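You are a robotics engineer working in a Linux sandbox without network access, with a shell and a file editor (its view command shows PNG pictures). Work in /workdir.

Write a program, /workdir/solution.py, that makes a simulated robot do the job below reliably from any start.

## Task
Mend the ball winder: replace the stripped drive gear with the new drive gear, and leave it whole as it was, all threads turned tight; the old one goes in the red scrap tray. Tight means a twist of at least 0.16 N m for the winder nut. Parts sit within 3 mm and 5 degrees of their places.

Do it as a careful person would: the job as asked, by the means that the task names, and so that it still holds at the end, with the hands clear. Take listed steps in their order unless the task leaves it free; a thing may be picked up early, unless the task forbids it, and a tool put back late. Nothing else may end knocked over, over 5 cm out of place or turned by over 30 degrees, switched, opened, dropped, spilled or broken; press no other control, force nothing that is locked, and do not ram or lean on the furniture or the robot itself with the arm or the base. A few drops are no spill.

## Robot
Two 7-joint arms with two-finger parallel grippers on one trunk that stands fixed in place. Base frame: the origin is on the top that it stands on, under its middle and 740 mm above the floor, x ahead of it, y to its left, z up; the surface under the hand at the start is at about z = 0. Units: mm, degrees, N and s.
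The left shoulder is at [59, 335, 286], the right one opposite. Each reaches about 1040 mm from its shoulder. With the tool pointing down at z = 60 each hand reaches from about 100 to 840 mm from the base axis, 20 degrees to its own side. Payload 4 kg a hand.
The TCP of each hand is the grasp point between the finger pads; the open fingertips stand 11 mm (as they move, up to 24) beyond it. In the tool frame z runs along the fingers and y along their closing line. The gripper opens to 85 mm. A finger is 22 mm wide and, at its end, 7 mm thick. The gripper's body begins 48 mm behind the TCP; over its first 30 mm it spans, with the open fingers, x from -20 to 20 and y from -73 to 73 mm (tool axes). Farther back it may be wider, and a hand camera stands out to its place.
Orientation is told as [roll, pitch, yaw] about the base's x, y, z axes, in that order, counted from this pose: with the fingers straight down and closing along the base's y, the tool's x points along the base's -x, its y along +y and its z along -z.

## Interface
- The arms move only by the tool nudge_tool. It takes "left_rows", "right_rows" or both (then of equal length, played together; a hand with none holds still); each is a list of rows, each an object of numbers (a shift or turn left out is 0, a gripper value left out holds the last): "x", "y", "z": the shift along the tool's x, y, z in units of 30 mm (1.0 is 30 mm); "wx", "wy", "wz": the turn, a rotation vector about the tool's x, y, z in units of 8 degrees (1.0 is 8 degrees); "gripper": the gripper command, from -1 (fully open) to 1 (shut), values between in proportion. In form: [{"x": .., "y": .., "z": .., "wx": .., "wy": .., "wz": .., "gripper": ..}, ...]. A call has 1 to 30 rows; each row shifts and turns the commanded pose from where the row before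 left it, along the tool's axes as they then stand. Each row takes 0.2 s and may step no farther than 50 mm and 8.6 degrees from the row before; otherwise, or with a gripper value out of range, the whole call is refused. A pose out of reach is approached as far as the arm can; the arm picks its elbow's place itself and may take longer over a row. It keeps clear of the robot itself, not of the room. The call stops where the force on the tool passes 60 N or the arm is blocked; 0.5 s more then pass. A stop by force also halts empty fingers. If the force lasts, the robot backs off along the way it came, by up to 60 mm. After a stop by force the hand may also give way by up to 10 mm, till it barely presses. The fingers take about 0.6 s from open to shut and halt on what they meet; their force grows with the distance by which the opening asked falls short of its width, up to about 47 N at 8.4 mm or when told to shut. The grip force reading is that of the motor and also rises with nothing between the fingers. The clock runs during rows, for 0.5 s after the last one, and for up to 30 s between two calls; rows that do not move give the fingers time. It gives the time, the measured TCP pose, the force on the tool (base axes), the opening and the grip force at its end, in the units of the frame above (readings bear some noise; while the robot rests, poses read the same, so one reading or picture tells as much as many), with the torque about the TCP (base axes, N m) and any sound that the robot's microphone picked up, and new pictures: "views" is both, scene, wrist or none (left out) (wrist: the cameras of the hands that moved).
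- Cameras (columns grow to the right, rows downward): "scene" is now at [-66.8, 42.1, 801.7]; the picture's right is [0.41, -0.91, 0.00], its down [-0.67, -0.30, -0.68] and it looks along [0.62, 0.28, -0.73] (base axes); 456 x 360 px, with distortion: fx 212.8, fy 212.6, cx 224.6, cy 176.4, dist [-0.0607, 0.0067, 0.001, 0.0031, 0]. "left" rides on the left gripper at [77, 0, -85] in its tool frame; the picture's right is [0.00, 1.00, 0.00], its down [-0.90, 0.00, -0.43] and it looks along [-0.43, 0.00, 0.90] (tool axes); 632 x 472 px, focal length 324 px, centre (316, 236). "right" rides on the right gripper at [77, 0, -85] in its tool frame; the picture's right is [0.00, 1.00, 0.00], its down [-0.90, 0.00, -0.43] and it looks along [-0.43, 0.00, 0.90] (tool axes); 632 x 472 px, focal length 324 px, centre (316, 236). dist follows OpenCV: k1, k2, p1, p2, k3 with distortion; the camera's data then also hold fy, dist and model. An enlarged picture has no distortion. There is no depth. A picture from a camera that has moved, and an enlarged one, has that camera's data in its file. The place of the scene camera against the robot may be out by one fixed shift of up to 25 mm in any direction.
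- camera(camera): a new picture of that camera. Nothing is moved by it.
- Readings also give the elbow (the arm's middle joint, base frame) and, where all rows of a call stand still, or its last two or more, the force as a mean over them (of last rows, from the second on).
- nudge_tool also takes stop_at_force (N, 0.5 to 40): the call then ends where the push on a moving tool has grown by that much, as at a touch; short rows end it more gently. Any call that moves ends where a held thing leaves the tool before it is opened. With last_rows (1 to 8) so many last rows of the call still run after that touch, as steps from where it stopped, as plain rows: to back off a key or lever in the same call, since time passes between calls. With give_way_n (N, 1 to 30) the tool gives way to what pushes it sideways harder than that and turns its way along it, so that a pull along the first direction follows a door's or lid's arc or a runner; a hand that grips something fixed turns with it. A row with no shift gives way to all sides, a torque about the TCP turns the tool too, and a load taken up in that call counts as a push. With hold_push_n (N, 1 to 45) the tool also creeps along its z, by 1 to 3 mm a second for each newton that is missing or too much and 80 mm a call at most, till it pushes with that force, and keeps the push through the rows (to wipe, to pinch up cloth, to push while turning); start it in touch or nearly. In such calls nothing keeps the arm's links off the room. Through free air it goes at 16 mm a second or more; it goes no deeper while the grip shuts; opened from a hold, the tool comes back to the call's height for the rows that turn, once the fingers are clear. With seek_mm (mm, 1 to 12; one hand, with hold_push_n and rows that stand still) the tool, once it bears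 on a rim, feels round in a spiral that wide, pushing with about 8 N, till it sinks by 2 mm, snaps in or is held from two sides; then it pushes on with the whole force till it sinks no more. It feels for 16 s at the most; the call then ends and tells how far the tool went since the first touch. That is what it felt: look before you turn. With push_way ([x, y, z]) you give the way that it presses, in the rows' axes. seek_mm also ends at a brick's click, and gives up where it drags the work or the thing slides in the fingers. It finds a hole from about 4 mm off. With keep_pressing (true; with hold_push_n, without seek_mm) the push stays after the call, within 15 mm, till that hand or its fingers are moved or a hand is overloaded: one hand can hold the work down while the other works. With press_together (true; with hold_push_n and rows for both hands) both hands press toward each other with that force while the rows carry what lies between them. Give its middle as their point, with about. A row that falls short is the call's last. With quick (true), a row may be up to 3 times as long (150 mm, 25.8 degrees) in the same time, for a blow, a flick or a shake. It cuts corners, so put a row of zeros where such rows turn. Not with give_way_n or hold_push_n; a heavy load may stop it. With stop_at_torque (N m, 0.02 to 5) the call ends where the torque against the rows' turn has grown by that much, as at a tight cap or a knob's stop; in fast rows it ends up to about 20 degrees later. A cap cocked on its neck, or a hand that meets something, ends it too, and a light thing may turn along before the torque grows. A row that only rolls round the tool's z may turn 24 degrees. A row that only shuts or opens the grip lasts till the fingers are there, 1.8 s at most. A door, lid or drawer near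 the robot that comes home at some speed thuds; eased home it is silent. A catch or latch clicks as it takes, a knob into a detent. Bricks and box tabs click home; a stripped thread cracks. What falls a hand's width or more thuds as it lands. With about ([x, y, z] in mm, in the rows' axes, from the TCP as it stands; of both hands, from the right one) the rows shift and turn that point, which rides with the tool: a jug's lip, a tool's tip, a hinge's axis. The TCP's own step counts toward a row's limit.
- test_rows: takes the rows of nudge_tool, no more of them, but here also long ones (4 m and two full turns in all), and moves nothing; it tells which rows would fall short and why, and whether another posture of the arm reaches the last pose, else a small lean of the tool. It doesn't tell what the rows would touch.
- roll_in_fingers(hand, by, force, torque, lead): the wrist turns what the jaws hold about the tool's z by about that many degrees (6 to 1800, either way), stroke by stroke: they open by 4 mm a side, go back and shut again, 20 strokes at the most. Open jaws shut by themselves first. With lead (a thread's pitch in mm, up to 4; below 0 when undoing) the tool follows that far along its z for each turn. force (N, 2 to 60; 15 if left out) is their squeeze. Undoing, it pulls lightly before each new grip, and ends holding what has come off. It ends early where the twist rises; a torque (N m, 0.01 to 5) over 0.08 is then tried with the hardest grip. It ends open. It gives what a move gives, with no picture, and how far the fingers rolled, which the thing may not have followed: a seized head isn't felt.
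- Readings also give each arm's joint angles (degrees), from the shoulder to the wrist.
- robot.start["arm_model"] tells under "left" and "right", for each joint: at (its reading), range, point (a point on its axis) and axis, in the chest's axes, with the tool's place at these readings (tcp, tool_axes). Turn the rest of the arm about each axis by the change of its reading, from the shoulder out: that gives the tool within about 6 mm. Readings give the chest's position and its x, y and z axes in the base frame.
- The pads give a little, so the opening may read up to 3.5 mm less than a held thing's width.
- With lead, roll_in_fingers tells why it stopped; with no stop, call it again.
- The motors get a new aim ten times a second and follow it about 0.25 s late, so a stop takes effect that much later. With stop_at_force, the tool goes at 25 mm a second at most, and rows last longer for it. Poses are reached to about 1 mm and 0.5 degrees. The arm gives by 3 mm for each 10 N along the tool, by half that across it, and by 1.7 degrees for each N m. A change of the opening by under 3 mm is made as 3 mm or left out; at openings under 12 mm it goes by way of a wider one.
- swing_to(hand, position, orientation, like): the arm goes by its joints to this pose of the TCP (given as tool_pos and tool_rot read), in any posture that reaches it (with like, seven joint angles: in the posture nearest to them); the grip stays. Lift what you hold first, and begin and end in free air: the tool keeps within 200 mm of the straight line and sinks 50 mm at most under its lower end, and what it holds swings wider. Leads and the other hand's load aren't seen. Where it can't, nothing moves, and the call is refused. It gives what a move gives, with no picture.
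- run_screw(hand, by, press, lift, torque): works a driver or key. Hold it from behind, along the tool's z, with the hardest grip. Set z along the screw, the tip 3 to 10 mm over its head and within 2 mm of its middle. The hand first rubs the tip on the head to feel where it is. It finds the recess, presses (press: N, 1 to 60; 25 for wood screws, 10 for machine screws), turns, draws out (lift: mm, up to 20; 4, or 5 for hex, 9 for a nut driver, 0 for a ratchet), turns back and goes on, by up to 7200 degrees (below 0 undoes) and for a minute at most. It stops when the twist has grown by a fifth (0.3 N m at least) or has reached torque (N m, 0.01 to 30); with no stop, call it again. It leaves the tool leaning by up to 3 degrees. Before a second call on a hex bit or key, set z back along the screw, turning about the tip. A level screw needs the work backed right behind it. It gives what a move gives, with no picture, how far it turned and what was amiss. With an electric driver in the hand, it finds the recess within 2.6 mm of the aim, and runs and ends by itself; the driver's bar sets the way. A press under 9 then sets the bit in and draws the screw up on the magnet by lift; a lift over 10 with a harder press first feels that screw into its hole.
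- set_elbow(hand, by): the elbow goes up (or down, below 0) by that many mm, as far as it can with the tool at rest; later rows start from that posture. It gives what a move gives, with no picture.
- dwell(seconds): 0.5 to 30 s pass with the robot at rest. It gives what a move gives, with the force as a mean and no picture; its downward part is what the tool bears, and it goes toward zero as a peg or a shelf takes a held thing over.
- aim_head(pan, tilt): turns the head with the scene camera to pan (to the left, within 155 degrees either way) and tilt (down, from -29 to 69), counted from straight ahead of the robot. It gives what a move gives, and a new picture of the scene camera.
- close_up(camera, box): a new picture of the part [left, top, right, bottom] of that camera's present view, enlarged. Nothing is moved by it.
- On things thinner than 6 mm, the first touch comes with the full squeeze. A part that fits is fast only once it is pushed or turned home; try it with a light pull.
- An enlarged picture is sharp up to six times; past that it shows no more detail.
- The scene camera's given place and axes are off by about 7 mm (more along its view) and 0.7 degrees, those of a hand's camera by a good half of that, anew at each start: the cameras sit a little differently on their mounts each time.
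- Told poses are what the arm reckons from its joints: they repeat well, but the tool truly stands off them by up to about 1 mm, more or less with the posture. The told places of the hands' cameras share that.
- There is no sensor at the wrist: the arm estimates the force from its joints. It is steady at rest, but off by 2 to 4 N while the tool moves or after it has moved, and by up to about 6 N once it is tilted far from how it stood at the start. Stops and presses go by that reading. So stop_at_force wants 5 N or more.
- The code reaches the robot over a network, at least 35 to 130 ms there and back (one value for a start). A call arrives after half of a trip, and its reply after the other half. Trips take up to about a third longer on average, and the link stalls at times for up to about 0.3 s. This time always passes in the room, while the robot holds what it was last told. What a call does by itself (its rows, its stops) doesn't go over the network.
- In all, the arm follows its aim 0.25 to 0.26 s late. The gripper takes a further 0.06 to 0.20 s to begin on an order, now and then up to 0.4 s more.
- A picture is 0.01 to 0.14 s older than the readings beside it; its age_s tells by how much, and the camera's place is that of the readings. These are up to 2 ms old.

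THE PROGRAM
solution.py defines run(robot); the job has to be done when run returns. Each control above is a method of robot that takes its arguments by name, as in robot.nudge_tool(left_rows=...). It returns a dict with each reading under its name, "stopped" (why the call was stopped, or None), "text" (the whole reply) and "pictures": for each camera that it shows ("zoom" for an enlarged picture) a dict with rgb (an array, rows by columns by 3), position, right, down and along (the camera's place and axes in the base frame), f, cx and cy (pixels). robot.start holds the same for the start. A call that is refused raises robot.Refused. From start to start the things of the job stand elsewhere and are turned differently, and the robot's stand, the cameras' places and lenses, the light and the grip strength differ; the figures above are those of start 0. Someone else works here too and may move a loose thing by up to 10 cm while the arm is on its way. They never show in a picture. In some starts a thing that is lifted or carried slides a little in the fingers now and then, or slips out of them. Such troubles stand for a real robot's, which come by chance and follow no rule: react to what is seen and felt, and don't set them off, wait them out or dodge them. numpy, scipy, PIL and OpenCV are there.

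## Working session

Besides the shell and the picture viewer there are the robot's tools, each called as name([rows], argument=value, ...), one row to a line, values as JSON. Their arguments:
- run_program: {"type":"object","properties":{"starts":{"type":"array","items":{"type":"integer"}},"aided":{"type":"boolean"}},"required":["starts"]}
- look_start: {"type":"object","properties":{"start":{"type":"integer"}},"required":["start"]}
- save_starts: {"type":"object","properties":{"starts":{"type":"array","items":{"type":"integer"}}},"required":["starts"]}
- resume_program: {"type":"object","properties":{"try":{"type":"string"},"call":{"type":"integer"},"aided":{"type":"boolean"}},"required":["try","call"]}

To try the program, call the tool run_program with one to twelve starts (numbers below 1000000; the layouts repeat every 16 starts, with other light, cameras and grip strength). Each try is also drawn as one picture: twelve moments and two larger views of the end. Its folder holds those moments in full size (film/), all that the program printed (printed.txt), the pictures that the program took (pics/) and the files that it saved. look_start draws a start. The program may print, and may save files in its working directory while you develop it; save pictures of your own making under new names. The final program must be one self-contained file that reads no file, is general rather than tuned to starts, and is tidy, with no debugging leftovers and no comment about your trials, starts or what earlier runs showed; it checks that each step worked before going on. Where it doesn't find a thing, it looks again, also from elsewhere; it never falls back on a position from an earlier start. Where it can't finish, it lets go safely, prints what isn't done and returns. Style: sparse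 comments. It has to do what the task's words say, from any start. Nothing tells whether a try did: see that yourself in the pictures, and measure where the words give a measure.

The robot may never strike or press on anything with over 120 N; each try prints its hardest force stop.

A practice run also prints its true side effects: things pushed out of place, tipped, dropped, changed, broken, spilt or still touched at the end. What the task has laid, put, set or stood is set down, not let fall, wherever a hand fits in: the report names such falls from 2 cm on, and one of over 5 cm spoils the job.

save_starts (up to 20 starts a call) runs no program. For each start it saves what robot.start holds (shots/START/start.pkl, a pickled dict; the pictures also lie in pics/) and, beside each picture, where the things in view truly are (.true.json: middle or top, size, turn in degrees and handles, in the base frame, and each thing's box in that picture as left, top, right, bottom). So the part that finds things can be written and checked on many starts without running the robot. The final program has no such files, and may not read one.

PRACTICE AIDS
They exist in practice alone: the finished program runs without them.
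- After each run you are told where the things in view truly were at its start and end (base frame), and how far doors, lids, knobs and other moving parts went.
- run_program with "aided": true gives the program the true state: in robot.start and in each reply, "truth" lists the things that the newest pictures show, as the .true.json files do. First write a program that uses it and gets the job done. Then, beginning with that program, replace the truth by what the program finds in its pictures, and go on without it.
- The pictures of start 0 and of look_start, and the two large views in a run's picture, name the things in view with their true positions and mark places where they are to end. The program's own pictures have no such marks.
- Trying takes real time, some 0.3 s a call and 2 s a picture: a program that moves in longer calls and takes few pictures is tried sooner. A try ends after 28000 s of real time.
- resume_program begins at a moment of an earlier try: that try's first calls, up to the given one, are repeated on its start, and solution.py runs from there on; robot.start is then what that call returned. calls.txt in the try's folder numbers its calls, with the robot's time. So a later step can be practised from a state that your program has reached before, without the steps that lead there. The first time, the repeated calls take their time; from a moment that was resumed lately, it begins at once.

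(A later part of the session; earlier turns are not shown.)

```bash
cd /workdir && wc -l src/*.py src_v1/*.py dbg.py dev.py && cat src/a_geo.py src/b_parts.py
```

```text
   206 src/a_geo.py
    88 src/b_parts.py
   290 src/c_see.py
   134 src/d_arm.py
   338 src/e_bench.py
   487 src/f_job.py
   179 src_v1/a_geo.py
    88 src_v1/b_parts.py
   223 src_v1/c_see.py
   126 src_v1/d_arm.py
   256 src_v1/e_bench.py
   487 src_v1/f_job.py
    81 dbg.py
    47 dev.py
  3030 total
"""Replace the ball winder's drive gear with the left arm, guided by its hand camera."""
from collections import namedtuple
from functools import lru_cache, partial
from itertools import islice

import cv2
import numpy as np
from numpy.linalg import inv
from scipy import fft, ndimage
from scipy.optimize import least_squares
from scipy.spatial import ConvexHull
from scipy.spatial.transform import Rotation

UP = np.array([0.0, 0.0, 1.0])
TOOL_DOWN = np.diag([-1.0, 1.0, -1.0])


# ---------------------------------------------------------------- poses

def unit(v):
    return v / np.maximum(np.linalg.norm(v, axis=-1, keepdims=True), 1e-9)


def wrap(angle, period=360.0):
    return (angle + period / 2) % period - period / 2


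def pose(at=(0, 0, 0), rot=np.eye(3)):
    T = np.eye(4)
    T[:3, :3], T[:3, 3] = rot, at
    return T


def turned(rotvec):
    return Rotation.from_rotvec(rotvec, degrees=True).as_matrix()


def turn_of(rot):
    return Rotation.from_matrix(rot).as_rotvec(degrees=True)


def upright(at, yaw=0.0):
    return pose(at, turned(UP * yaw))


def heading(v):
    return np.degrees(np.arctan2(v[1], v[0]))


def yaw_of(T):
    return heading(T[:3, 0])


def tilt_of(T):
    return np.degrees(np.arccos(np.clip(T[2, 2], -1, 1)))


def carry(T, points):
    return np.asarray(points, float) @ T[:3, :3].T + T[:3, 3]


def shifted(T, by):
    return pose(T[:3, 3] + by, T[:3, :3])


def apart(A, B):
    """Distance and angle between two poses."""
    return np.linalg.norm(A[:3, 3] - B[:3, 3]), np.linalg.norm(turn_of(A[:3, :3].T @ B[:3, :3]))


def near(A, B, distance, angle):
    return bool(np.all(np.array(apart(A, B)) < (distance, angle)))


def lattice(middle, span, step):
    """Points `step` apart in a box that reaches `span` from its middle."""
    axes = [m + step * np.arange(-(s // step), s // step + 1) for m, s in zip(middle, span)]
    return np.stack(np.meshgrid(*axes, indexing='ij'), -1).reshape(-1, 3)


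def twist(x):
    return pose(x[:3], turned(x[3:]))


def twist_of(T):
    return np.r_[T[:3, 3], turn_of(T[:3, :3])]


# ---------------------------------------------------------------- shapes

def circle(radius, sides=48):
    a = np.arange(sides) * 2 * np.pi / sides
    return radius * np.c_[np.cos(a), np.sin(a)]


def rectangle(length, width):
    return np.array([[1, -1], [1, 1], [-1, 1], [-1, -1]]) * [length / 2, width / 2]


def toothed(count, root, tip, root_width, tip_width, phase=0.0):
    tooth = np.array([[root, -root_width / 2], [tip, -tip_width / 2], [tip, tip_width / 2], [root, root_width / 2]])
    return np.concatenate([tooth @ turned(UP * (k + phase) * 360 / count)[:2, :2].T for k in range(count)])


def encloses(polygon, points):
    sides, rays = np.roll(polygon, -1, 0) - polygon, points[:, None] - polygon
    return np.all(sides[:, 0] * rays[..., 1] >= sides[:, 1] * rays[..., 0], axis=1)


def hull_planes(points, count=18):
    planes = np.unique(ConvexHull(points).equations.round(4), axis=0)
    return planes[np.arange(count) % len(planes)]


class Shape:
    """Sampled edges to match in pictures, convex solids that hide them, and coloured surface points."""

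    def __init__(self):
        self.edges = np.zeros((0, 14))
        self.solids = np.zeros((0, 18, 4))
        self.skin = np.zeros((0, 6))
        self.paint = np.zeros(0, int)
        self.hulls = []

    def size(self):
        return np.ptp(self.skin[:, :3], axis=0)

    def middle(self):
        return self.skin[:, :3].min(0) + self.size() / 2

    @staticmethod
    def edge(a, b, n1, n2, bevel=0.0):
        length = np.linalg.norm(b - a)
        n = int(np.ceil(length / 1.5))
        at = a + np.outer((np.arange(n) + 0.5) / n, b - a) - bevel * (n1 + n2) / (1 + n1 @ n2)
        return np.c_[at, np.tile(np.r_[(b - a) / length, n1, n2, bevel, length / n], (n, 1))]

    def loft(self, outline, layers, at=(0, 0), paint=-1, bevel=0.0, core=None, edges='all'):
        """Stack `outline` at the given (z, scale) layers; edges is 'all', 'top', 'hole' or 'none'."""
        rings = np.array([np.c_[outline * s + at, np.full(len(outline), z)] for z, s in layers])
        ahead = np.roll(rings, -1, axis=1)
        faces = unit(np.cross((ahead - rings)[:-1], rings[1:] - rings[:-1])) * (-1 if edges == 'hole' else 1)
        caps = np.broadcast_to(UP, (1,) + faces.shape[1:])
        normals = np.concatenate([-caps, faces, caps])
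        found = [self.edges]
        for k in {'all': range(len(rings)), 'none': []}.get(edges, [len(rings) - 1]):
            for i in range(len(outline)):
                found.append(self.edge(rings[k, i], ahead[k, i], normals[k, i], normals[k + 1, i], bevel))
                if k and edges == 'all':
                    found.append(self.edge(rings[k - 1, i], rings[k, i], faces[k - 1, i - 1], faces[k - 1, i], bevel))
        self.edges = np.concatenate(found)
        if edges != 'hole':
            self.fill(outline if core is None else core, layers, at, paint)
        return self

    def fill(self, outline, layers, at, paint):
        coarse = outline[::max(1, len(outline) // 16)]
        rings = [np.c_[coarse * s + at, np.full(len(coarse), z)] for z, s in layers]
        skin = []
        for low, high in zip(rings, rings[1:]):
            self.solids = np.concatenate([self.solids, [hull_planes(np.r_[low, high])]])
            self.hulls.append((np.r_[low, high], paint))
            for a, b, c, d in zip(low, np.roll(low, -1, 0), high, np.roll(high, -1, 0)):
                s, t = (g.reshape(-1, 1) for g in np.meshgrid(steps(b - a), steps(c - a)))
                points = (a + s * (b - a)) * (1 - t) + (c + s * (d - c)) * t
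                skin.append(np.c_[points, np.tile(unit(np.cross(b - a, c - a)), (len(points), 1))])
        for ring, side in ((rings[0], -1), (rings[-1], 1)):
            low, span = ring.min(0), np.ptp(ring, axis=0)
            s, t = (g.ravel() for g in np.meshgrid(steps(span[0]), steps(span[1])))
            points = low + np.c_[s, t, s] * span
            skin.append(np.c_[points, np.tile(UP * side, (len(points), 1))][encloses(ring, points)])
        skin = np.concatenate(skin)
        self.skin = np.r_[self.skin, skin]
        self.paint = np.r_[self.paint, np.full(len(skin), paint)]

    def block(self, size, z0, z1, **style):
        return self.loft(rectangle(*size), [(z0, 1), (z1, 1)], **style)

    def round(self, *profile, **style):
        return self.loft(circle(1.0), profile, **style)

    def hole(self, outline, z, at=(0, 0), bevel=0.0):
        return self.loft(outline, [(z - 1, 1), (z, 1)], at, bevel=bevel, edges='hole')

    def bore(self, outline, z, at=(0, 0), bevel=0.0):
        """A hole from height z right through to the underside."""
        keep = ~encloses(outline + at, self.skin[:, :2])
        self.skin, self.paint = self.skin[keep], self.paint[keep]
        underside = Shape().hole(outline, 0, bevel=bevel)
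        return self.hole(outline, z, at, bevel).join(underside, pose((*at, 0), turned((180, 0, 0))))

    def join(self, other, T):
        R = T[:3, :3]
        e = other.edges
        self.edges = np.r_[self.edges, np.c_[carry(T, e[:, :3]), (e[:, 3:12].reshape(-1, 3, 3) @ R.T).reshape(-1, 9), e[:, 12:]]]
        self.solids = np.r_[self.solids, other.solids @ inv(T)]
        self.skin = np.r_[self.skin, np.c_[carry(T, other.skin[:, :3]), other.skin[:, 3:] @ R.T]]
        self.paint = np.r_[self.paint, other.paint]
        self.hulls += [(carry(T, points), paint) for points, paint in other.hulls]
        return self


def steps(span, pitch=4.0):
    n = max(1, int(np.ceil(np.linalg.norm(span) / pitch)))
    return (np.arange(n) + 0.5) / n


MAT, TEAL, RED, YELLOW, WHITE, WOOD, BROWN, BRASS = range(8)
GEAR_X, PINION_X, POST_X = -30.0, 70.0, 125.0


def base_shape():
    s = Shape().block((289.8, 120), 5.6, 17.7, paint=WOOD, bevel=2.1)
    for x in (-POST_X, POST_X):
        s.block((18.1, 42), 17.7, 39.9, at=(x, 0), paint=WOOD, bevel=1.1)
        s.round((40, 4), (49.7, 4), (51.1, 2.85), at=(x, 0))
    s.round((17.7, 14.8), (19.9, 14.8), at=(GEAR_X, 0))
    s.round((20, 4), (66.7, 4), at=(GEAR_X, 0)).round((66.7, 2.9), (79.3, 2.9), (80.8, 2), at=(GEAR_X, 0))
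    for corner in rectangle(274, 104):
        s.block((36, 36), 0, 13, at=corner, edges='none')
    return s.block((4, 4), 18, 97, at=(132, -45), edges='none').block((22, 22), 97, 119, at=(132, -45), edges='none')


def pinion_shape():
    s = Shape().loft(toothed(20, 22, 27.25, 4.64, 2.4, 0.5), [(0, 1), (10, 1)], core=circle(25), edges='top')
    return s.round((10, 8.95), (33.5, 8.95)).loft(rectangle(10, 10), [(34, 1), (63, 1), (65, 0.6)])


def square_shape(paint):
    return Shape().loft(rectangle(16, 16), [(34, 1), (44.7, 1), (46, 0.85)], paint=paint)


def gear_shape(paint):
    s = square_shape(paint).round((10, 11.9), (33.25, 11.9), (34, 11.3), paint=paint)
    s.loft(toothed(60, 72.23, 77.35, 5.13, 2.42), [(0, 1), (10, 1)], paint=paint, core=circle(75), edges='top')
    return s.bore(circle(4.1), 46)


def bridge_shape():
    s = Shape().block((276, 41.8), 0, 12, paint=BROWN, bevel=0.8)
    for x, radius in ((-POST_X, 4.3), (GEAR_X, 12.7), (PINION_X, 9.8), (POST_X, 4.3)):
        s.bore(circle(radius), 12, at=(x, 0), bevel=0.8)
    return s


def crank_shape():
    s = Shape().block((76, 30), 0, 11.8, at=(-22, 0), paint=WOOD, bevel=0.5).bore(rectangle(16.7, 16.7), 11.8, bevel=0.5)
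    return s.round((12, 4.7), (16, 6), (21.6, 8.8), (41.5, 8.85), (44.3, 6.3), (46, 2.5), at=(-50, 0), paint=BROWN)


def nut_shape():
    return Shape().round((0, 8), (5, 8), paint=BRASS).round((5, 13.83), (15, 13.83), paint=BRASS).bore(circle(3.2), 15)


def bobbin_shape():
    s = Shape().round((0, 36), (6, 36), (9, 19.85), (69.7, 17.45), (75, 15.1), paint=TEAL)
    return s.hole(rectangle(29, 1.65), 75).hole(rectangle(1.65, 29), 75).bore(rectangle(10.8, 10.8), 35)


def tray_shape():
    s = Shape().block((180, 180), 0, 4, paint=RED, edges='none')
    for size, at in (((170, 3), (0, 93.5)), ((170, 3), (0, -93.5)), ((3, 170), (93.5, 0)), ((3, 170), (-93.5, 0))):
        s.block(size, 0, 22, at=at, paint=RED, bevel=0.8, edges='top')
    return s


def fingertip(width):
    return np.sqrt(57.5 ** 2 - (width / 2 - 5.7) ** 2) - 33


def hand_pieces(width):
    """Corner points of convex pieces that cover the hand, in the tool frame; the last one is the camera."""
    tip, half = fingertip(width), width / 2
    pieces = [[(x, y, z) for x, y in circle(radius, 8) for z in span] for radius, span in ((41, (-150, -64)), (55, (-320, -150)))]
    for side in (-1, 1):
        for depth, corners in ((11, ((half, tip), (half + 8, tip), (half + 8, tip - 40), (half, tip - 40))),
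                               (13, ((half + 6, tip - 10), (half + 15, tip - 14), (half + 21, tip - 42), (half + 6, tip - 42))),
                               (20, ((half - 1, tip - 44), (half + 22, tip - 43), (half + 34, -55), (72, -75), (55, -100), (5, -85)))):
            pieces.append([(x, side * y, z) for x in (-depth, depth) for y, z in corners])
    pieces.append([(x, y, z) for x in (30, 100) for y in (-26, 26) for z in (-125, -68)])
    return [np.array(piece, float) for piece in pieces]


@lru_cache(maxsize=None)
def hand_solids(width):
    return np.array([hull_planes(piece) for piece in hand_pieces(width)])


@lru_cache(maxsize=None)
def hand_points(width):
    share = np.linspace(0, 1, 5)[:, None, None, None]
    points = [(piece * share + piece[:, None] * (1 - share)).reshape(-1, 3) for piece in hand_pieces(width)]
    return np.unique(np.concatenate(points).round(), axis=0)
```

```bash
cd /workdir && cat src/c_see.py src/d_arm.py
```

```text
# ---------------------------------------------------------------- pictures

TONE_AXES = np.array([[1, 0, 1 / 3], [-1, -1, 1 / 3], [0, 1, 1 / 3]], np.float32)
# Log red/green and blue/green against the mat, from pale to deep, and the spread about that line.
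PAINTS = {
    MAT: ((0.0, 0.0), (0.01, -0.01), 0.045), TEAL: ((-0.28, 0.0), (-1.4, 0.0), 0.09),
    RED: ((0.8, -0.16), (1.4, -0.25), 0.12), YELLOW: ((0.19, -0.56), (0.3, -0.8), 0.07),
    WHITE: ((0.07, -0.03), (0.1, -0.09), 0.05), WOOD: ((0.21, -0.3), (0.34, -0.48), 0.06),
    BROWN: ((0.27, -0.16), (0.48, -0.35), 0.06), BRASS: ((0.06, -0.35), (0.47, -1.4), 0.13),
}
GLARE = 5.45
BOARD_HEIGHT = 10.0
NO_SOLIDS = np.zeros((0, 18, 4))


class Light:
    """How well picture tones agree with each paint, given the mat's tone."""

    def __init__(self, mat=(-0.08, 0.02, 4.5), doubt=0.09):
        self.mat, self.doubt = np.array(mat, np.float32), doubt

    def agree(self, tones, paint):
        pale, deep, spread = PAINTS[paint]
        hue, line = tones[..., :2] - self.mat[:2] - pale, np.subtract(deep, pale)
        off = hue - np.clip(hue @ line / (line @ line), 0, 1)[..., None] * line
        match = np.exp(-0.5 * (off ** 2).sum(-1) / (spread ** 2 + self.doubt ** 2))
        bright = np.clip((tones[..., 2] - self.mat[2] - 0.1) / 0.3, 0, 1)
        match = match * {WHITE: bright, MAT: 1 - bright ** 3}.get(paint, 1)
        if paint in (WHITE, BRASS):
            match = np.where(tones[..., 2] > GLARE, 1, match)
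        return match.astype(np.float32)


class View:
    """A picture with its camera pose (x right, y down, z along) and the solids of the hand in it."""

    def __init__(self, picture, camera, hand=NO_SOLIDS):
        self.rgb = picture['rgb'].astype(np.float32)
        self.tones = np.log(cv2.GaussianBlur(self.rgb, (0, 0), 1.2) + 6) @ TONE_AXES
        self.f, self.centre = picture['f'], np.array([picture['cx'], picture['cy']]) - 0.5
        self.camera, self.hand = camera, hand
        self.size = np.array(self.rgb.shape[1::-1])

    def project(self, points):
        local = carry(inv(self.camera), points)
        depth = np.maximum(local[..., 2], 1.0)
        return self.centre + self.f * local[..., :2] / depth[..., None], depth

    def ground(self, pixels, z):
        rays = np.c_[(pixels - self.centre) / self.f, np.ones(len(pixels))] @ self.camera[:3, :3].T
        return self.camera[:3, 3] + rays * ((z - self.camera[2, 3]) / np.minimum(rays[:, 2:], -1e-3))

    def hides(self, points, solids):
        return hidden(points, self.camera[:3, 3], np.r_[self.hand, solids])

    def holds(self, pixels, border=3):
        return np.all((pixels > border) & (pixels < self.size - 1 - border), axis=-1)

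    def sample(self, image, pixels):
        at = pixels.astype(np.float32).reshape(len(pixels), -1, 2)
        return cv2.remap(image, at, None, cv2.INTER_LINEAR, borderMode=cv2.BORDER_REPLICATE).reshape(pixels.shape[:-1] + image.shape[2:])


def hidden(points, eye, solids, slack=0.7):
    """Whether a solid lies between each point and the eye."""
    out = np.zeros(len(points), bool)
    for planes in solids:
        near = points @ planes[:, :3].T + planes[:, 3] + slack
        far = planes[:, :3] @ eye + planes[:, 3] + slack
        rows = np.flatnonzero(~np.any((near > 0) & (far > 0), axis=1))
        near = near[rows]
        cut = near / np.where(np.abs(near - far) < 1e-9, 1e-9, near - far)
        out[rows] |= np.where(near > 0, cut, 0).max(1) < np.where(far > 0, cut, 1).min(1)
    return out


def outline(shape, T, view, solids, pitch=3.0):
    """The edges of a shape that show in a view: points, pixels, image normals and weights."""
    eye = carry(inv(T), view.camera[:3, 3])
    at, along, n1, n2 = (shape.edges[:, k:k + 3] for k in (0, 3, 6, 9))
    ray = unit(at - eye)
    front1, front2 = (n1 * ray).sum(1) < 0, (n2 * ray).sum(1) < 0
    rim = front1 != front2
    keep = rim | (front1 & front2 & ((n1 * n2).sum(1) < 0.85))
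    edges, ray, rim, middle = shape.edges[keep], ray[keep], rim[keep], unit(n1 + n2)[keep]
    across = unit(np.cross(edges[:, 3:6], ray))
    across *= np.sign((across * middle).sum(1, keepdims=True))
    points = carry(T, edges[:, :3] + edges[:, 12:13] * np.where(rim[:, None], across, middle))
    pixels, depth = view.project(points)
    tangent = view.project(points + 0.1 * edges[:, 3:6] @ T[:3, :3].T)[0] - pixels
    length = np.linalg.norm(tangent, axis=1) * 10 * edges[:, 13]
    stride = np.maximum(1, np.round(pitch / np.maximum(length, 0.2)))
    keep = view.holds(pixels) & (depth > 30) & (np.arange(len(points)) % stride == 0)
    keep[keep] = ~view.hides(points[keep], solids)
    weight = np.minimum(length * stride / pitch, 2.0) * np.where(rim, 1.0, 0.5)
    return points[keep], pixels[keep], unit(tangent[keep])[:, ::-1] * [1, -1], weight[keep]


def contrasts(view, pixels, normals, reach, count=4):
    """Offsets and strengths (0..1) of the strongest picture edges along each normal."""
    offsets = np.arange(-reach - 2, reach + 2.01, 0.5)
    line = pixels[:, None] + offsets[:, None] * normals[:, None]
    side = normals[:, None, ::-1] * [1.0, -1.0]
    left, middle, right = (view.sample(view.rgb, line + k * side) for k in (-1, 0, 1))
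    profile = (left + middle + right) / 3
    slope = np.linalg.norm(ndimage.gaussian_filter1d(profile, 1.6, axis=1, order=1), axis=2) * 2
    skew = np.linalg.norm(ndimage.gaussian_filter1d(right - left, 1.6, axis=1), axis=2) / 2
    a, b, c = slope[:, :-2], slope[:, 1:-1], slope[:, 2:]
    clear = np.maximum(b - 0.7 * skew[:, 1:-1], 0) ** 2
    level = 2.0 + 0.03 * profile.mean(2)[:, 1:-1]
    strength = np.where((b > a) & (b >= c), clear / (clear + level ** 2) * np.minimum(b / 40 + 0.5, 1), 0)
    where = offsets[1:-1] + 0.25 * (a - c) / np.minimum(a - 2 * b + c, -1e-6)
    best = np.argsort(-strength, axis=1)[:, :count]
    return np.take_along_axis(where, best, 1), np.take_along_axis(strength, best, 1)


class Fit:
    def __init__(self, T, score=0.0, seen=0.0, information=np.zeros((6, 6))):
        self.T, self.score, self.seen, self.information = T, score, seen, information


def fit(shape, T, views, others, spread, reach=4.0, frame=None, start=None):
    """Align a shape's edges with the views. `spread` is the doubt about T (mm, degrees) in `frame`."""
    frame = T if frame is None else frame
    prior = np.diag(1.0 / np.square(spread))
    now = T if start is None else start
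    result = Fit(now)
    for width in (reach, max(reach / 2.5, 1.0), 0.9):
        solids = np.r_[others, shape.solids @ inv(now)]
        lever = now @ inv(T) @ frame
        rows = []
        for view in views:
            points, pixels, normals, weight = outline(shape, now, view, solids)
            if len(points) < 5:
                continue
            local = carry(inv(view.camera), points)
            scale = view.f / local[:, 2]
            grad = np.c_[normals, -(normals * local[:, :2]).sum(1) / local[:, 2]] @ view.camera[:3, :3].T @ lever[:3, :3]
            jacobian = np.c_[grad, np.radians(np.cross(carry(inv(lever), points), grad))]
            span = np.clip(np.ceil(width * np.median(scale)), 3, 40)
            where, strength = contrasts(view, pixels, normals, span, 4 if span < 12 else 7)
            rows.append((jacobian, np.pad(where / scale[:, None], ((0, 0), (0, 7 - where.shape[1]))),
                         np.pad(strength, ((0, 0), (0, 7 - where.shape[1]))), weight, np.hypot(0.4 / scale, 0.15)))
        if not rows:
            return Fit(now)
        jacobian, where, strength, weight, noise = (np.concatenate(r) for r in zip(*rows))
        weight = weight / max(1.0, weight.sum() / 60)
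        offset = twist_of(inv(frame) @ lever)
        x = np.zeros(6)
        for blur in np.geomspace(width / 2, width / 5, 6):
            sigma = np.hypot(noise, blur)
            likely = strength * np.exp(-0.5 * ((where - (jacobian @ x)[:, None]) / sigma[:, None]) ** 2)
            share = likely / (likely.sum(1, keepdims=True) + 0.12)
            trust = weight / sigma ** 2
            information = jacobian.T @ (jacobian * (trust * share.sum(1))[:, None])
            x = np.linalg.solve(information + prior, jacobian.T @ (trust * (share * where).sum(1)) - prior @ offset)
        now = lever @ twist(x) @ inv(lever) @ now
        seen = sum(r[3].sum() for r in rows)
        result = Fit(now, float(weight @ likely.max(1) / weight.sum()), seen, information)
    return result


def best_fit(shape, starts, views, others, spread, reach=4.0):
    return max((fit(shape, T, views, others, spread, reach) for T in starts), key=lambda found: found.score)


def agreement(shape, T, view, solids):
    """How well a shape's edges lie on picture edges as it stands."""
    points, pixels, normals, weight = outline(shape, T, view, solids)
    if len(points) < 5:
        return 0.0
    scale = view.f / view.project(points)[1]
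    where, strength = contrasts(view, pixels, normals, 3)
    return float(weight @ (strength * np.exp(-0.5 * (where / np.hypot(0.5, 0.15 * scale)[:, None]) ** 2)).max(1) / weight.sum())


def paint_match(shape, T, view, others, light):
    """Mean agreement of a shape's visible surface with its paints, and the share of it that is in sight."""
    rows = np.flatnonzero(shape.paint >= 0)
    rows = rows[::max(1, len(rows) // 500)]
    points, eye = carry(T, shape.skin[rows, :3]), view.camera[:3, 3]
    facing = ((shape.skin[rows, 3:] @ T[:3, :3].T) * unit(eye - points)).sum(1) > 0.2
    facing &= ~hidden(points, eye, shape.solids @ inv(T))
    pixels = view.project(points)[0]
    seen = facing & view.holds(pixels) & ~view.hides(points, others)
    if seen.sum() < 5:
        return 0.0, 0.0
    tones, paint = view.sample(view.tones, pixels[seen]), shape.paint[rows[seen]]
    return sum(light.agree(tones[paint == p], p).sum() for p in set(paint)) / seen.sum(), seen.sum() / facing.sum()


class Clues:
    """Coarse maps of the colours and edges in a view that the known things do not account for."""

    SHRINK = 4

    def __init__(self, view, light, paints, known, on_board):
        self.view, self.paints = view, paints
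        self.size = view.size // self.SHRINK
        self.padded = tuple(fft.next_fast_len(int(n * 1.3)) for n in self.size[::-1])
        cells = (np.mgrid[:self.size[1], :self.size[0]][::-1].reshape(2, -1).T + 0.5) * self.SHRINK - 0.5
        ground = view.ground(cells, BOARD_HEIGHT)
        free = (~view.hides(ground, NO_SOLIDS) & on_board(ground)).reshape(self.size[::-1])
        free = ndimage.minimum_filter(free, 3)
        expected = self.render(known, np.eye(4), np.zeros(2), self.size[::-1])
        agree = {paint: self.shrunk(light.agree(view.tones, paint)) for paint in PAINTS}
        usual = np.max([ndimage.maximum_filter(expected == paint, 3) * agree.get(paint, 0.7) for paint in (-1, *PAINTS)], axis=0)
        novel = 1 - np.maximum(usual, 0.8 * agree[MAT])
        maps = [free * (agree[paint] * novel - (1 - agree[paint]) * (0.7 - 0.4 * usual)) for paint in paints]

        smooth = cv2.GaussianBlur(view.rgb, (0, 0), 1.2)
        slopes = cv2.Sobel(smooth, cv2.CV_32F, 1, 0, scale=1 / 8) + 1j * cv2.Sobel(smooth, cv2.CV_32F, 0, 1, scale=1 / 8)
        doubled = (slopes ** 2).sum(2)
        doubled /= np.abs(doubled) + (2.0 + 0.03 * smooth.mean(2)) ** 2
        drawn = np.zeros(self.size[::-1], bool)
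        drawn[tuple((outline(known, np.eye(4), view, known.solids, 2)[1] // self.SHRINK).astype(int).T[::-1])] = True
        fresh = free * (1 - 0.8 * ndimage.maximum_filter(drawn, 3))
        for channel in (doubled.real, doubled.imag):
            edges = self.shrunk(channel) * fresh
            maps.append(ndimage.gaussian_filter(edges, 0.7) + ndimage.gaussian_filter(edges, 2))
        self.spectra = fft.rfft2(np.array(maps, np.float32), self.padded)

    def shrunk(self, image):
        return cv2.resize(np.ascontiguousarray(image), tuple(self.size), interpolation=cv2.INTER_AREA)

    def render(self, shape, T, origin, size):
        canvas = np.full(size, -2, np.int32)
        for points, paint in sorted(((carry(T, points), paint) for points, paint in shape.hulls), key=lambda hull: hull[0][:, 2].mean()):
            cells = np.clip((self.view.project(points)[0] + 0.5) / self.SHRINK - 0.5 - origin, -2000, 2000)
            cv2.fillConvexPoly(canvas, cv2.convexHull((cells * 16).astype(np.int32)), int(paint), shift=4)
        return canvas

    def cells(self, points):
        """Indices into a response for these points; those out of sight get its last, empty entry."""
        pixels = self.view.project(points)[0]
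        columns, rows = (pixels // self.SHRINK).astype(int).T
        return np.where(self.view.holds(pixels), rows * self.padded[1] + columns, -1)

    def response(self, shape, T, middle):
        """How well the shape, looking as it does at T, suits the picture with its middle at each cell."""
        pixel, depth = self.view.project(middle)
        centre = np.array(self.padded[::-1]) // 2
        origin = (pixel + 0.5) / self.SHRINK - 0.5 - centre
        canvas = self.render(shape, T, origin, self.padded)
        _, pixels, normals, weight = outline(shape, T, self.view, shape.solids @ inv(T), self.SHRINK)
        spots = tuple((np.round((pixels + 0.5) / self.SHRINK - 0.5 - origin).astype(int) % self.padded[::-1]).T[::-1])
        strokes = np.zeros(self.padded, complex)
        np.add.at(strokes, spots, weight * (normals @ [1, 1j]) ** 2)
        side = np.sqrt(np.sort(shape.size())[1:].prod()) * self.view.f / depth / self.SHRINK
        kernels = [(canvas == paint) / side ** 2 for paint in self.paints] + [strokes.real / (3 * side), strokes.imag / (3 * side)]
        spectra = fft.rfft2(np.roll(np.array(kernels, np.float32), -centre[::-1], (1, 2)))
        return np.append(fft.irfft2((self.spectra * spectra.conj()).sum(0), self.padded), 0)


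def attitudes(step, max_tilt, period):
    """Rotations about `step` degrees apart, tilted up to `max_tilt`, with yaws within `period`."""
    found = []
    for tilt in np.linspace(0, max_tilt, 1 + round(max_tilt / step)):
        for way in np.linspace(0, 360, max(1, round(360 / step * np.sin(np.radians(tilt)))), endpoint=False):
            lean = turned(turned(UP * way)[:, 0] * tilt)
            found += [lean @ turned(UP * yaw) for yaw in np.linspace(0, period, max(1, round(period / step)), endpoint=False)]
    return found


def sweep(shape, clues, rotations, step, places, around, keep):
    """Scored poses of a shape, best first, turned in one of these ways and with its middle at one of these places."""
    points, middle, size = shape.skin[:, :3], shape.middle(), shape.size().max()
    cells = [clue.cells(places) for clue in clues]

    def best_place(rot, at):
        T = pose(at - rot @ middle, rot)
        scores = sum(clue.response(shape, T, at)[index] for clue, index in zip(clues, cells))
        foot = places[:, 2] + ((points - middle) @ rot[2]).min()
        k = np.argmax(np.where(foot > BOARD_HEIGHT - 5, scores, -np.inf))
        return scores[k] / len(clues), rot, places[k]

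    def distinct(found):
        chosen = []
        for score, rot, at in sorted(found, key=lambda item: -item[0]):
            if len(chosen) < keep and not any(near(pose(at, rot), pose(c[2], c[1]), size / 5, 1.2 * step) for c in chosen):
                chosen.append((score, rot, at))
        return chosen

    found = distinct(best_place(rot, around) for rot in rotations)
    axes = np.eye(3) if any(rot[2, 2] < 0.999 for rot in rotations) else UP[None]
    for turn in (step / 2, step / 4):
        found = distinct(max((best_place(turned(axis * turn) @ rot, at) for axis in (0 * UP, *axes, *-axes)), key=lambda item: item[0])
                         for _, rot, at in found)
    return [(score, pose(at - rot @ middle, rot)) for score, rot, at in found]

# ---------------------------------------------------------------- the arm

class Slipped(Exception):
    """The held part has left the fingers."""


class Hindered(Exception):
    """A step has failed; it may be tried afresh."""


class Unfinished(Exception):
    """The job cannot be taken further."""


def hand_turn(yaw, lean=0.0):
    """Tool rotation at this yaw, with the fingers swung toward the camera's side by `lean`."""
    return turned(UP * yaw) @ turned((0, lean, 0)) @ TOOL_DOWN


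def camera_pose(picture):
    return pose(picture['position'], turned(turn_of(np.c_[picture['right'], picture['down'], picture['along']])))


def jaw_command(width):
    return {'gripper': float(np.clip(1 - 2 * width / 85, -1, 1))}


class Arm:
    def __init__(self, robot):
        self.robot, self.holding = robot, False
        self.take(robot.start)
        model = robot.start['arm_model']['left']
        joints = np.array(model['point'])
        self.shoulder = joints[1] + robot.start['chest position']
        self.upper, self.fore = np.linalg.norm(joints[3] - joints[1]), np.linalg.norm(joints[5] - joints[3])
        self.wrist = np.linalg.norm(joints[5] - model['tcp'])
        self.mount = inv(self.pose) @ camera_pose(robot.start['pictures']['left'])

    @property
    def width(self):
        return int(np.clip(round(self.reply['left_grip_width']), 0, 85))

    def azimuth(self, point):
        return heading(point - self.shoulder)

    def roll(self, T):
        """The hand's turn from the middle of the last joint's range."""
        return wrap(heading(T[:3, 1]) + 90 - self.azimuth(T[:3, 3]))

    def slack(self, T):
        """How much farther the arm could stretch at this pose."""
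        return self.upper + self.fore - np.linalg.norm(T[:3, 3] - self.wrist * T[:3, 2] - self.shoulder)

    def bend(self, T):
        """The angle between the forearm and the tool, with the elbow up."""
        along = T[:3, 3] - self.wrist * T[:3, 2] - self.shoulder
        far, along = np.linalg.norm(along), unit(along)
        dip = np.arccos(np.clip((self.fore ** 2 + far ** 2 - self.upper ** 2) / (2 * self.fore * far), -1, 1))
        forearm = along * np.cos(dip) + unit(along * along[2] - UP) * np.sin(dip)
        return np.degrees(np.arccos(np.clip(forearm @ T[:3, 2], -1, 1)))

    def reaches(self, T):
        return 14 < self.slack(T) < 420 and abs(self.roll(T)) < 160 and self.bend(T) < 112

    def line(self, A, B, step=35.0, turn=8.0):
        """Poses from A to B, turning the way that the wrist can."""
        yaws = [self.roll(T) + self.azimuth(T[:3, 3]) for T in (A, B)]
        leans = [turned(-UP * yaw) @ T[:3, :3] for yaw, T in zip(yaws, (A, B))]
        swing, shift = turn_of(leans[0].T @ leans[1]), B[:3, 3] - A[:3, 3]
        count = int(np.ceil(max(np.linalg.norm(shift) / step, (abs(yaws[1] - yaws[0]) + np.linalg.norm(swing)) / turn, 1e-6)))
        return [pose(A[:3, 3] + s * shift, turned(UP * (yaws[0] + s * (yaws[1] - yaws[0]))) @ leans[0] @ turned(s * swing))
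                for s in np.arange(1, count + 1) / count]

    def take(self, reply):
        rot = Rotation.from_euler('xyz', reply['left_tool_rot'], degrees=True).as_matrix()
        self.reply, self.pose = reply, pose(reply['left_tool_pos'], rot @ TOOL_DOWN)
        if self.holding and ('left the tool' in (reply['stopped'] or '') or reply['left_grip_width'] < 6):
            self.holding = False
            raise Slipped
        return reply

    def send(self, rows, **options):
        """Play rows; tells whether they ran without a stop."""
        for k in range(0, len(rows), 30):
            if self.take(self.robot.nudge_tool(left_rows=rows[k:k + 30], **options))['stopped']:
                return False
        return True

    def follow(self, poses, **options):
        rows = []
        for A, B in zip([self.pose] + poses, poses):
            step = twist_of(inv(A) @ B) / [30, 30, 30, 8, 8, 8]
            rows.append(dict(zip(('x', 'y', 'z', 'wx', 'wy', 'wz'), map(float, step))))
        return self.send(rows, **options)

    def move(self, goal, step=35.0, **options):
        return self.follow(self.line(self.pose, goal, step), **options)

    def rise(self, by, step=20.0, **options):
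        return self.move(shifted(self.pose, UP * by), step, **options)

    def align(self, goal):
        """Move at the present height to stand straight above a pose."""
        above = shifted(goal, UP * (self.pose[2, 3] - goal[2, 3]))
        return near(self.pose, above, 1.5, 1) or self.move(above, 10, stop_at_force=12)

    def sink(self, goal, stages, step=5.0):
        """Go down toward a pose through these heights above it; each stage takes out the lag that the last one left."""
        return self.align(goal) and all(self.move(shifted(goal, UP * height), step, stop_at_force=12)
                                        for height in stages if self.pose[2, 3] > goal[2, 3] + height + 1)

    def jaws(self, width):
        if width:
            self.holding = False
        self.send([jaw_command(width)])

    def picture(self, box=None):
        if box is None:
            self.take(self.robot.dwell(seconds=0.5))
            return self.robot.camera(camera='left')['pictures']['left']
        return self.robot.close_up(camera='left', box=[float(v) for v in box])['pictures']['zoom']

    def gaze(self, target, distance, yaw, lean):
        """A tool pose within reach that shows `target` above the fingers in the picture."""
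        outward = np.cross(turned(UP * self.azimuth(target))[:, 0], UP)
        offset = carry(self.mount, distance * unit(np.array([0, -0.15, 1])))
        for extra in range(0, 60, 6):
            rot = turned(outward * extra) @ hand_turn(yaw, lean)
            T = pose(target - rot @ offset, rot)
            if self.reaches(T):
                return T
        return None
```

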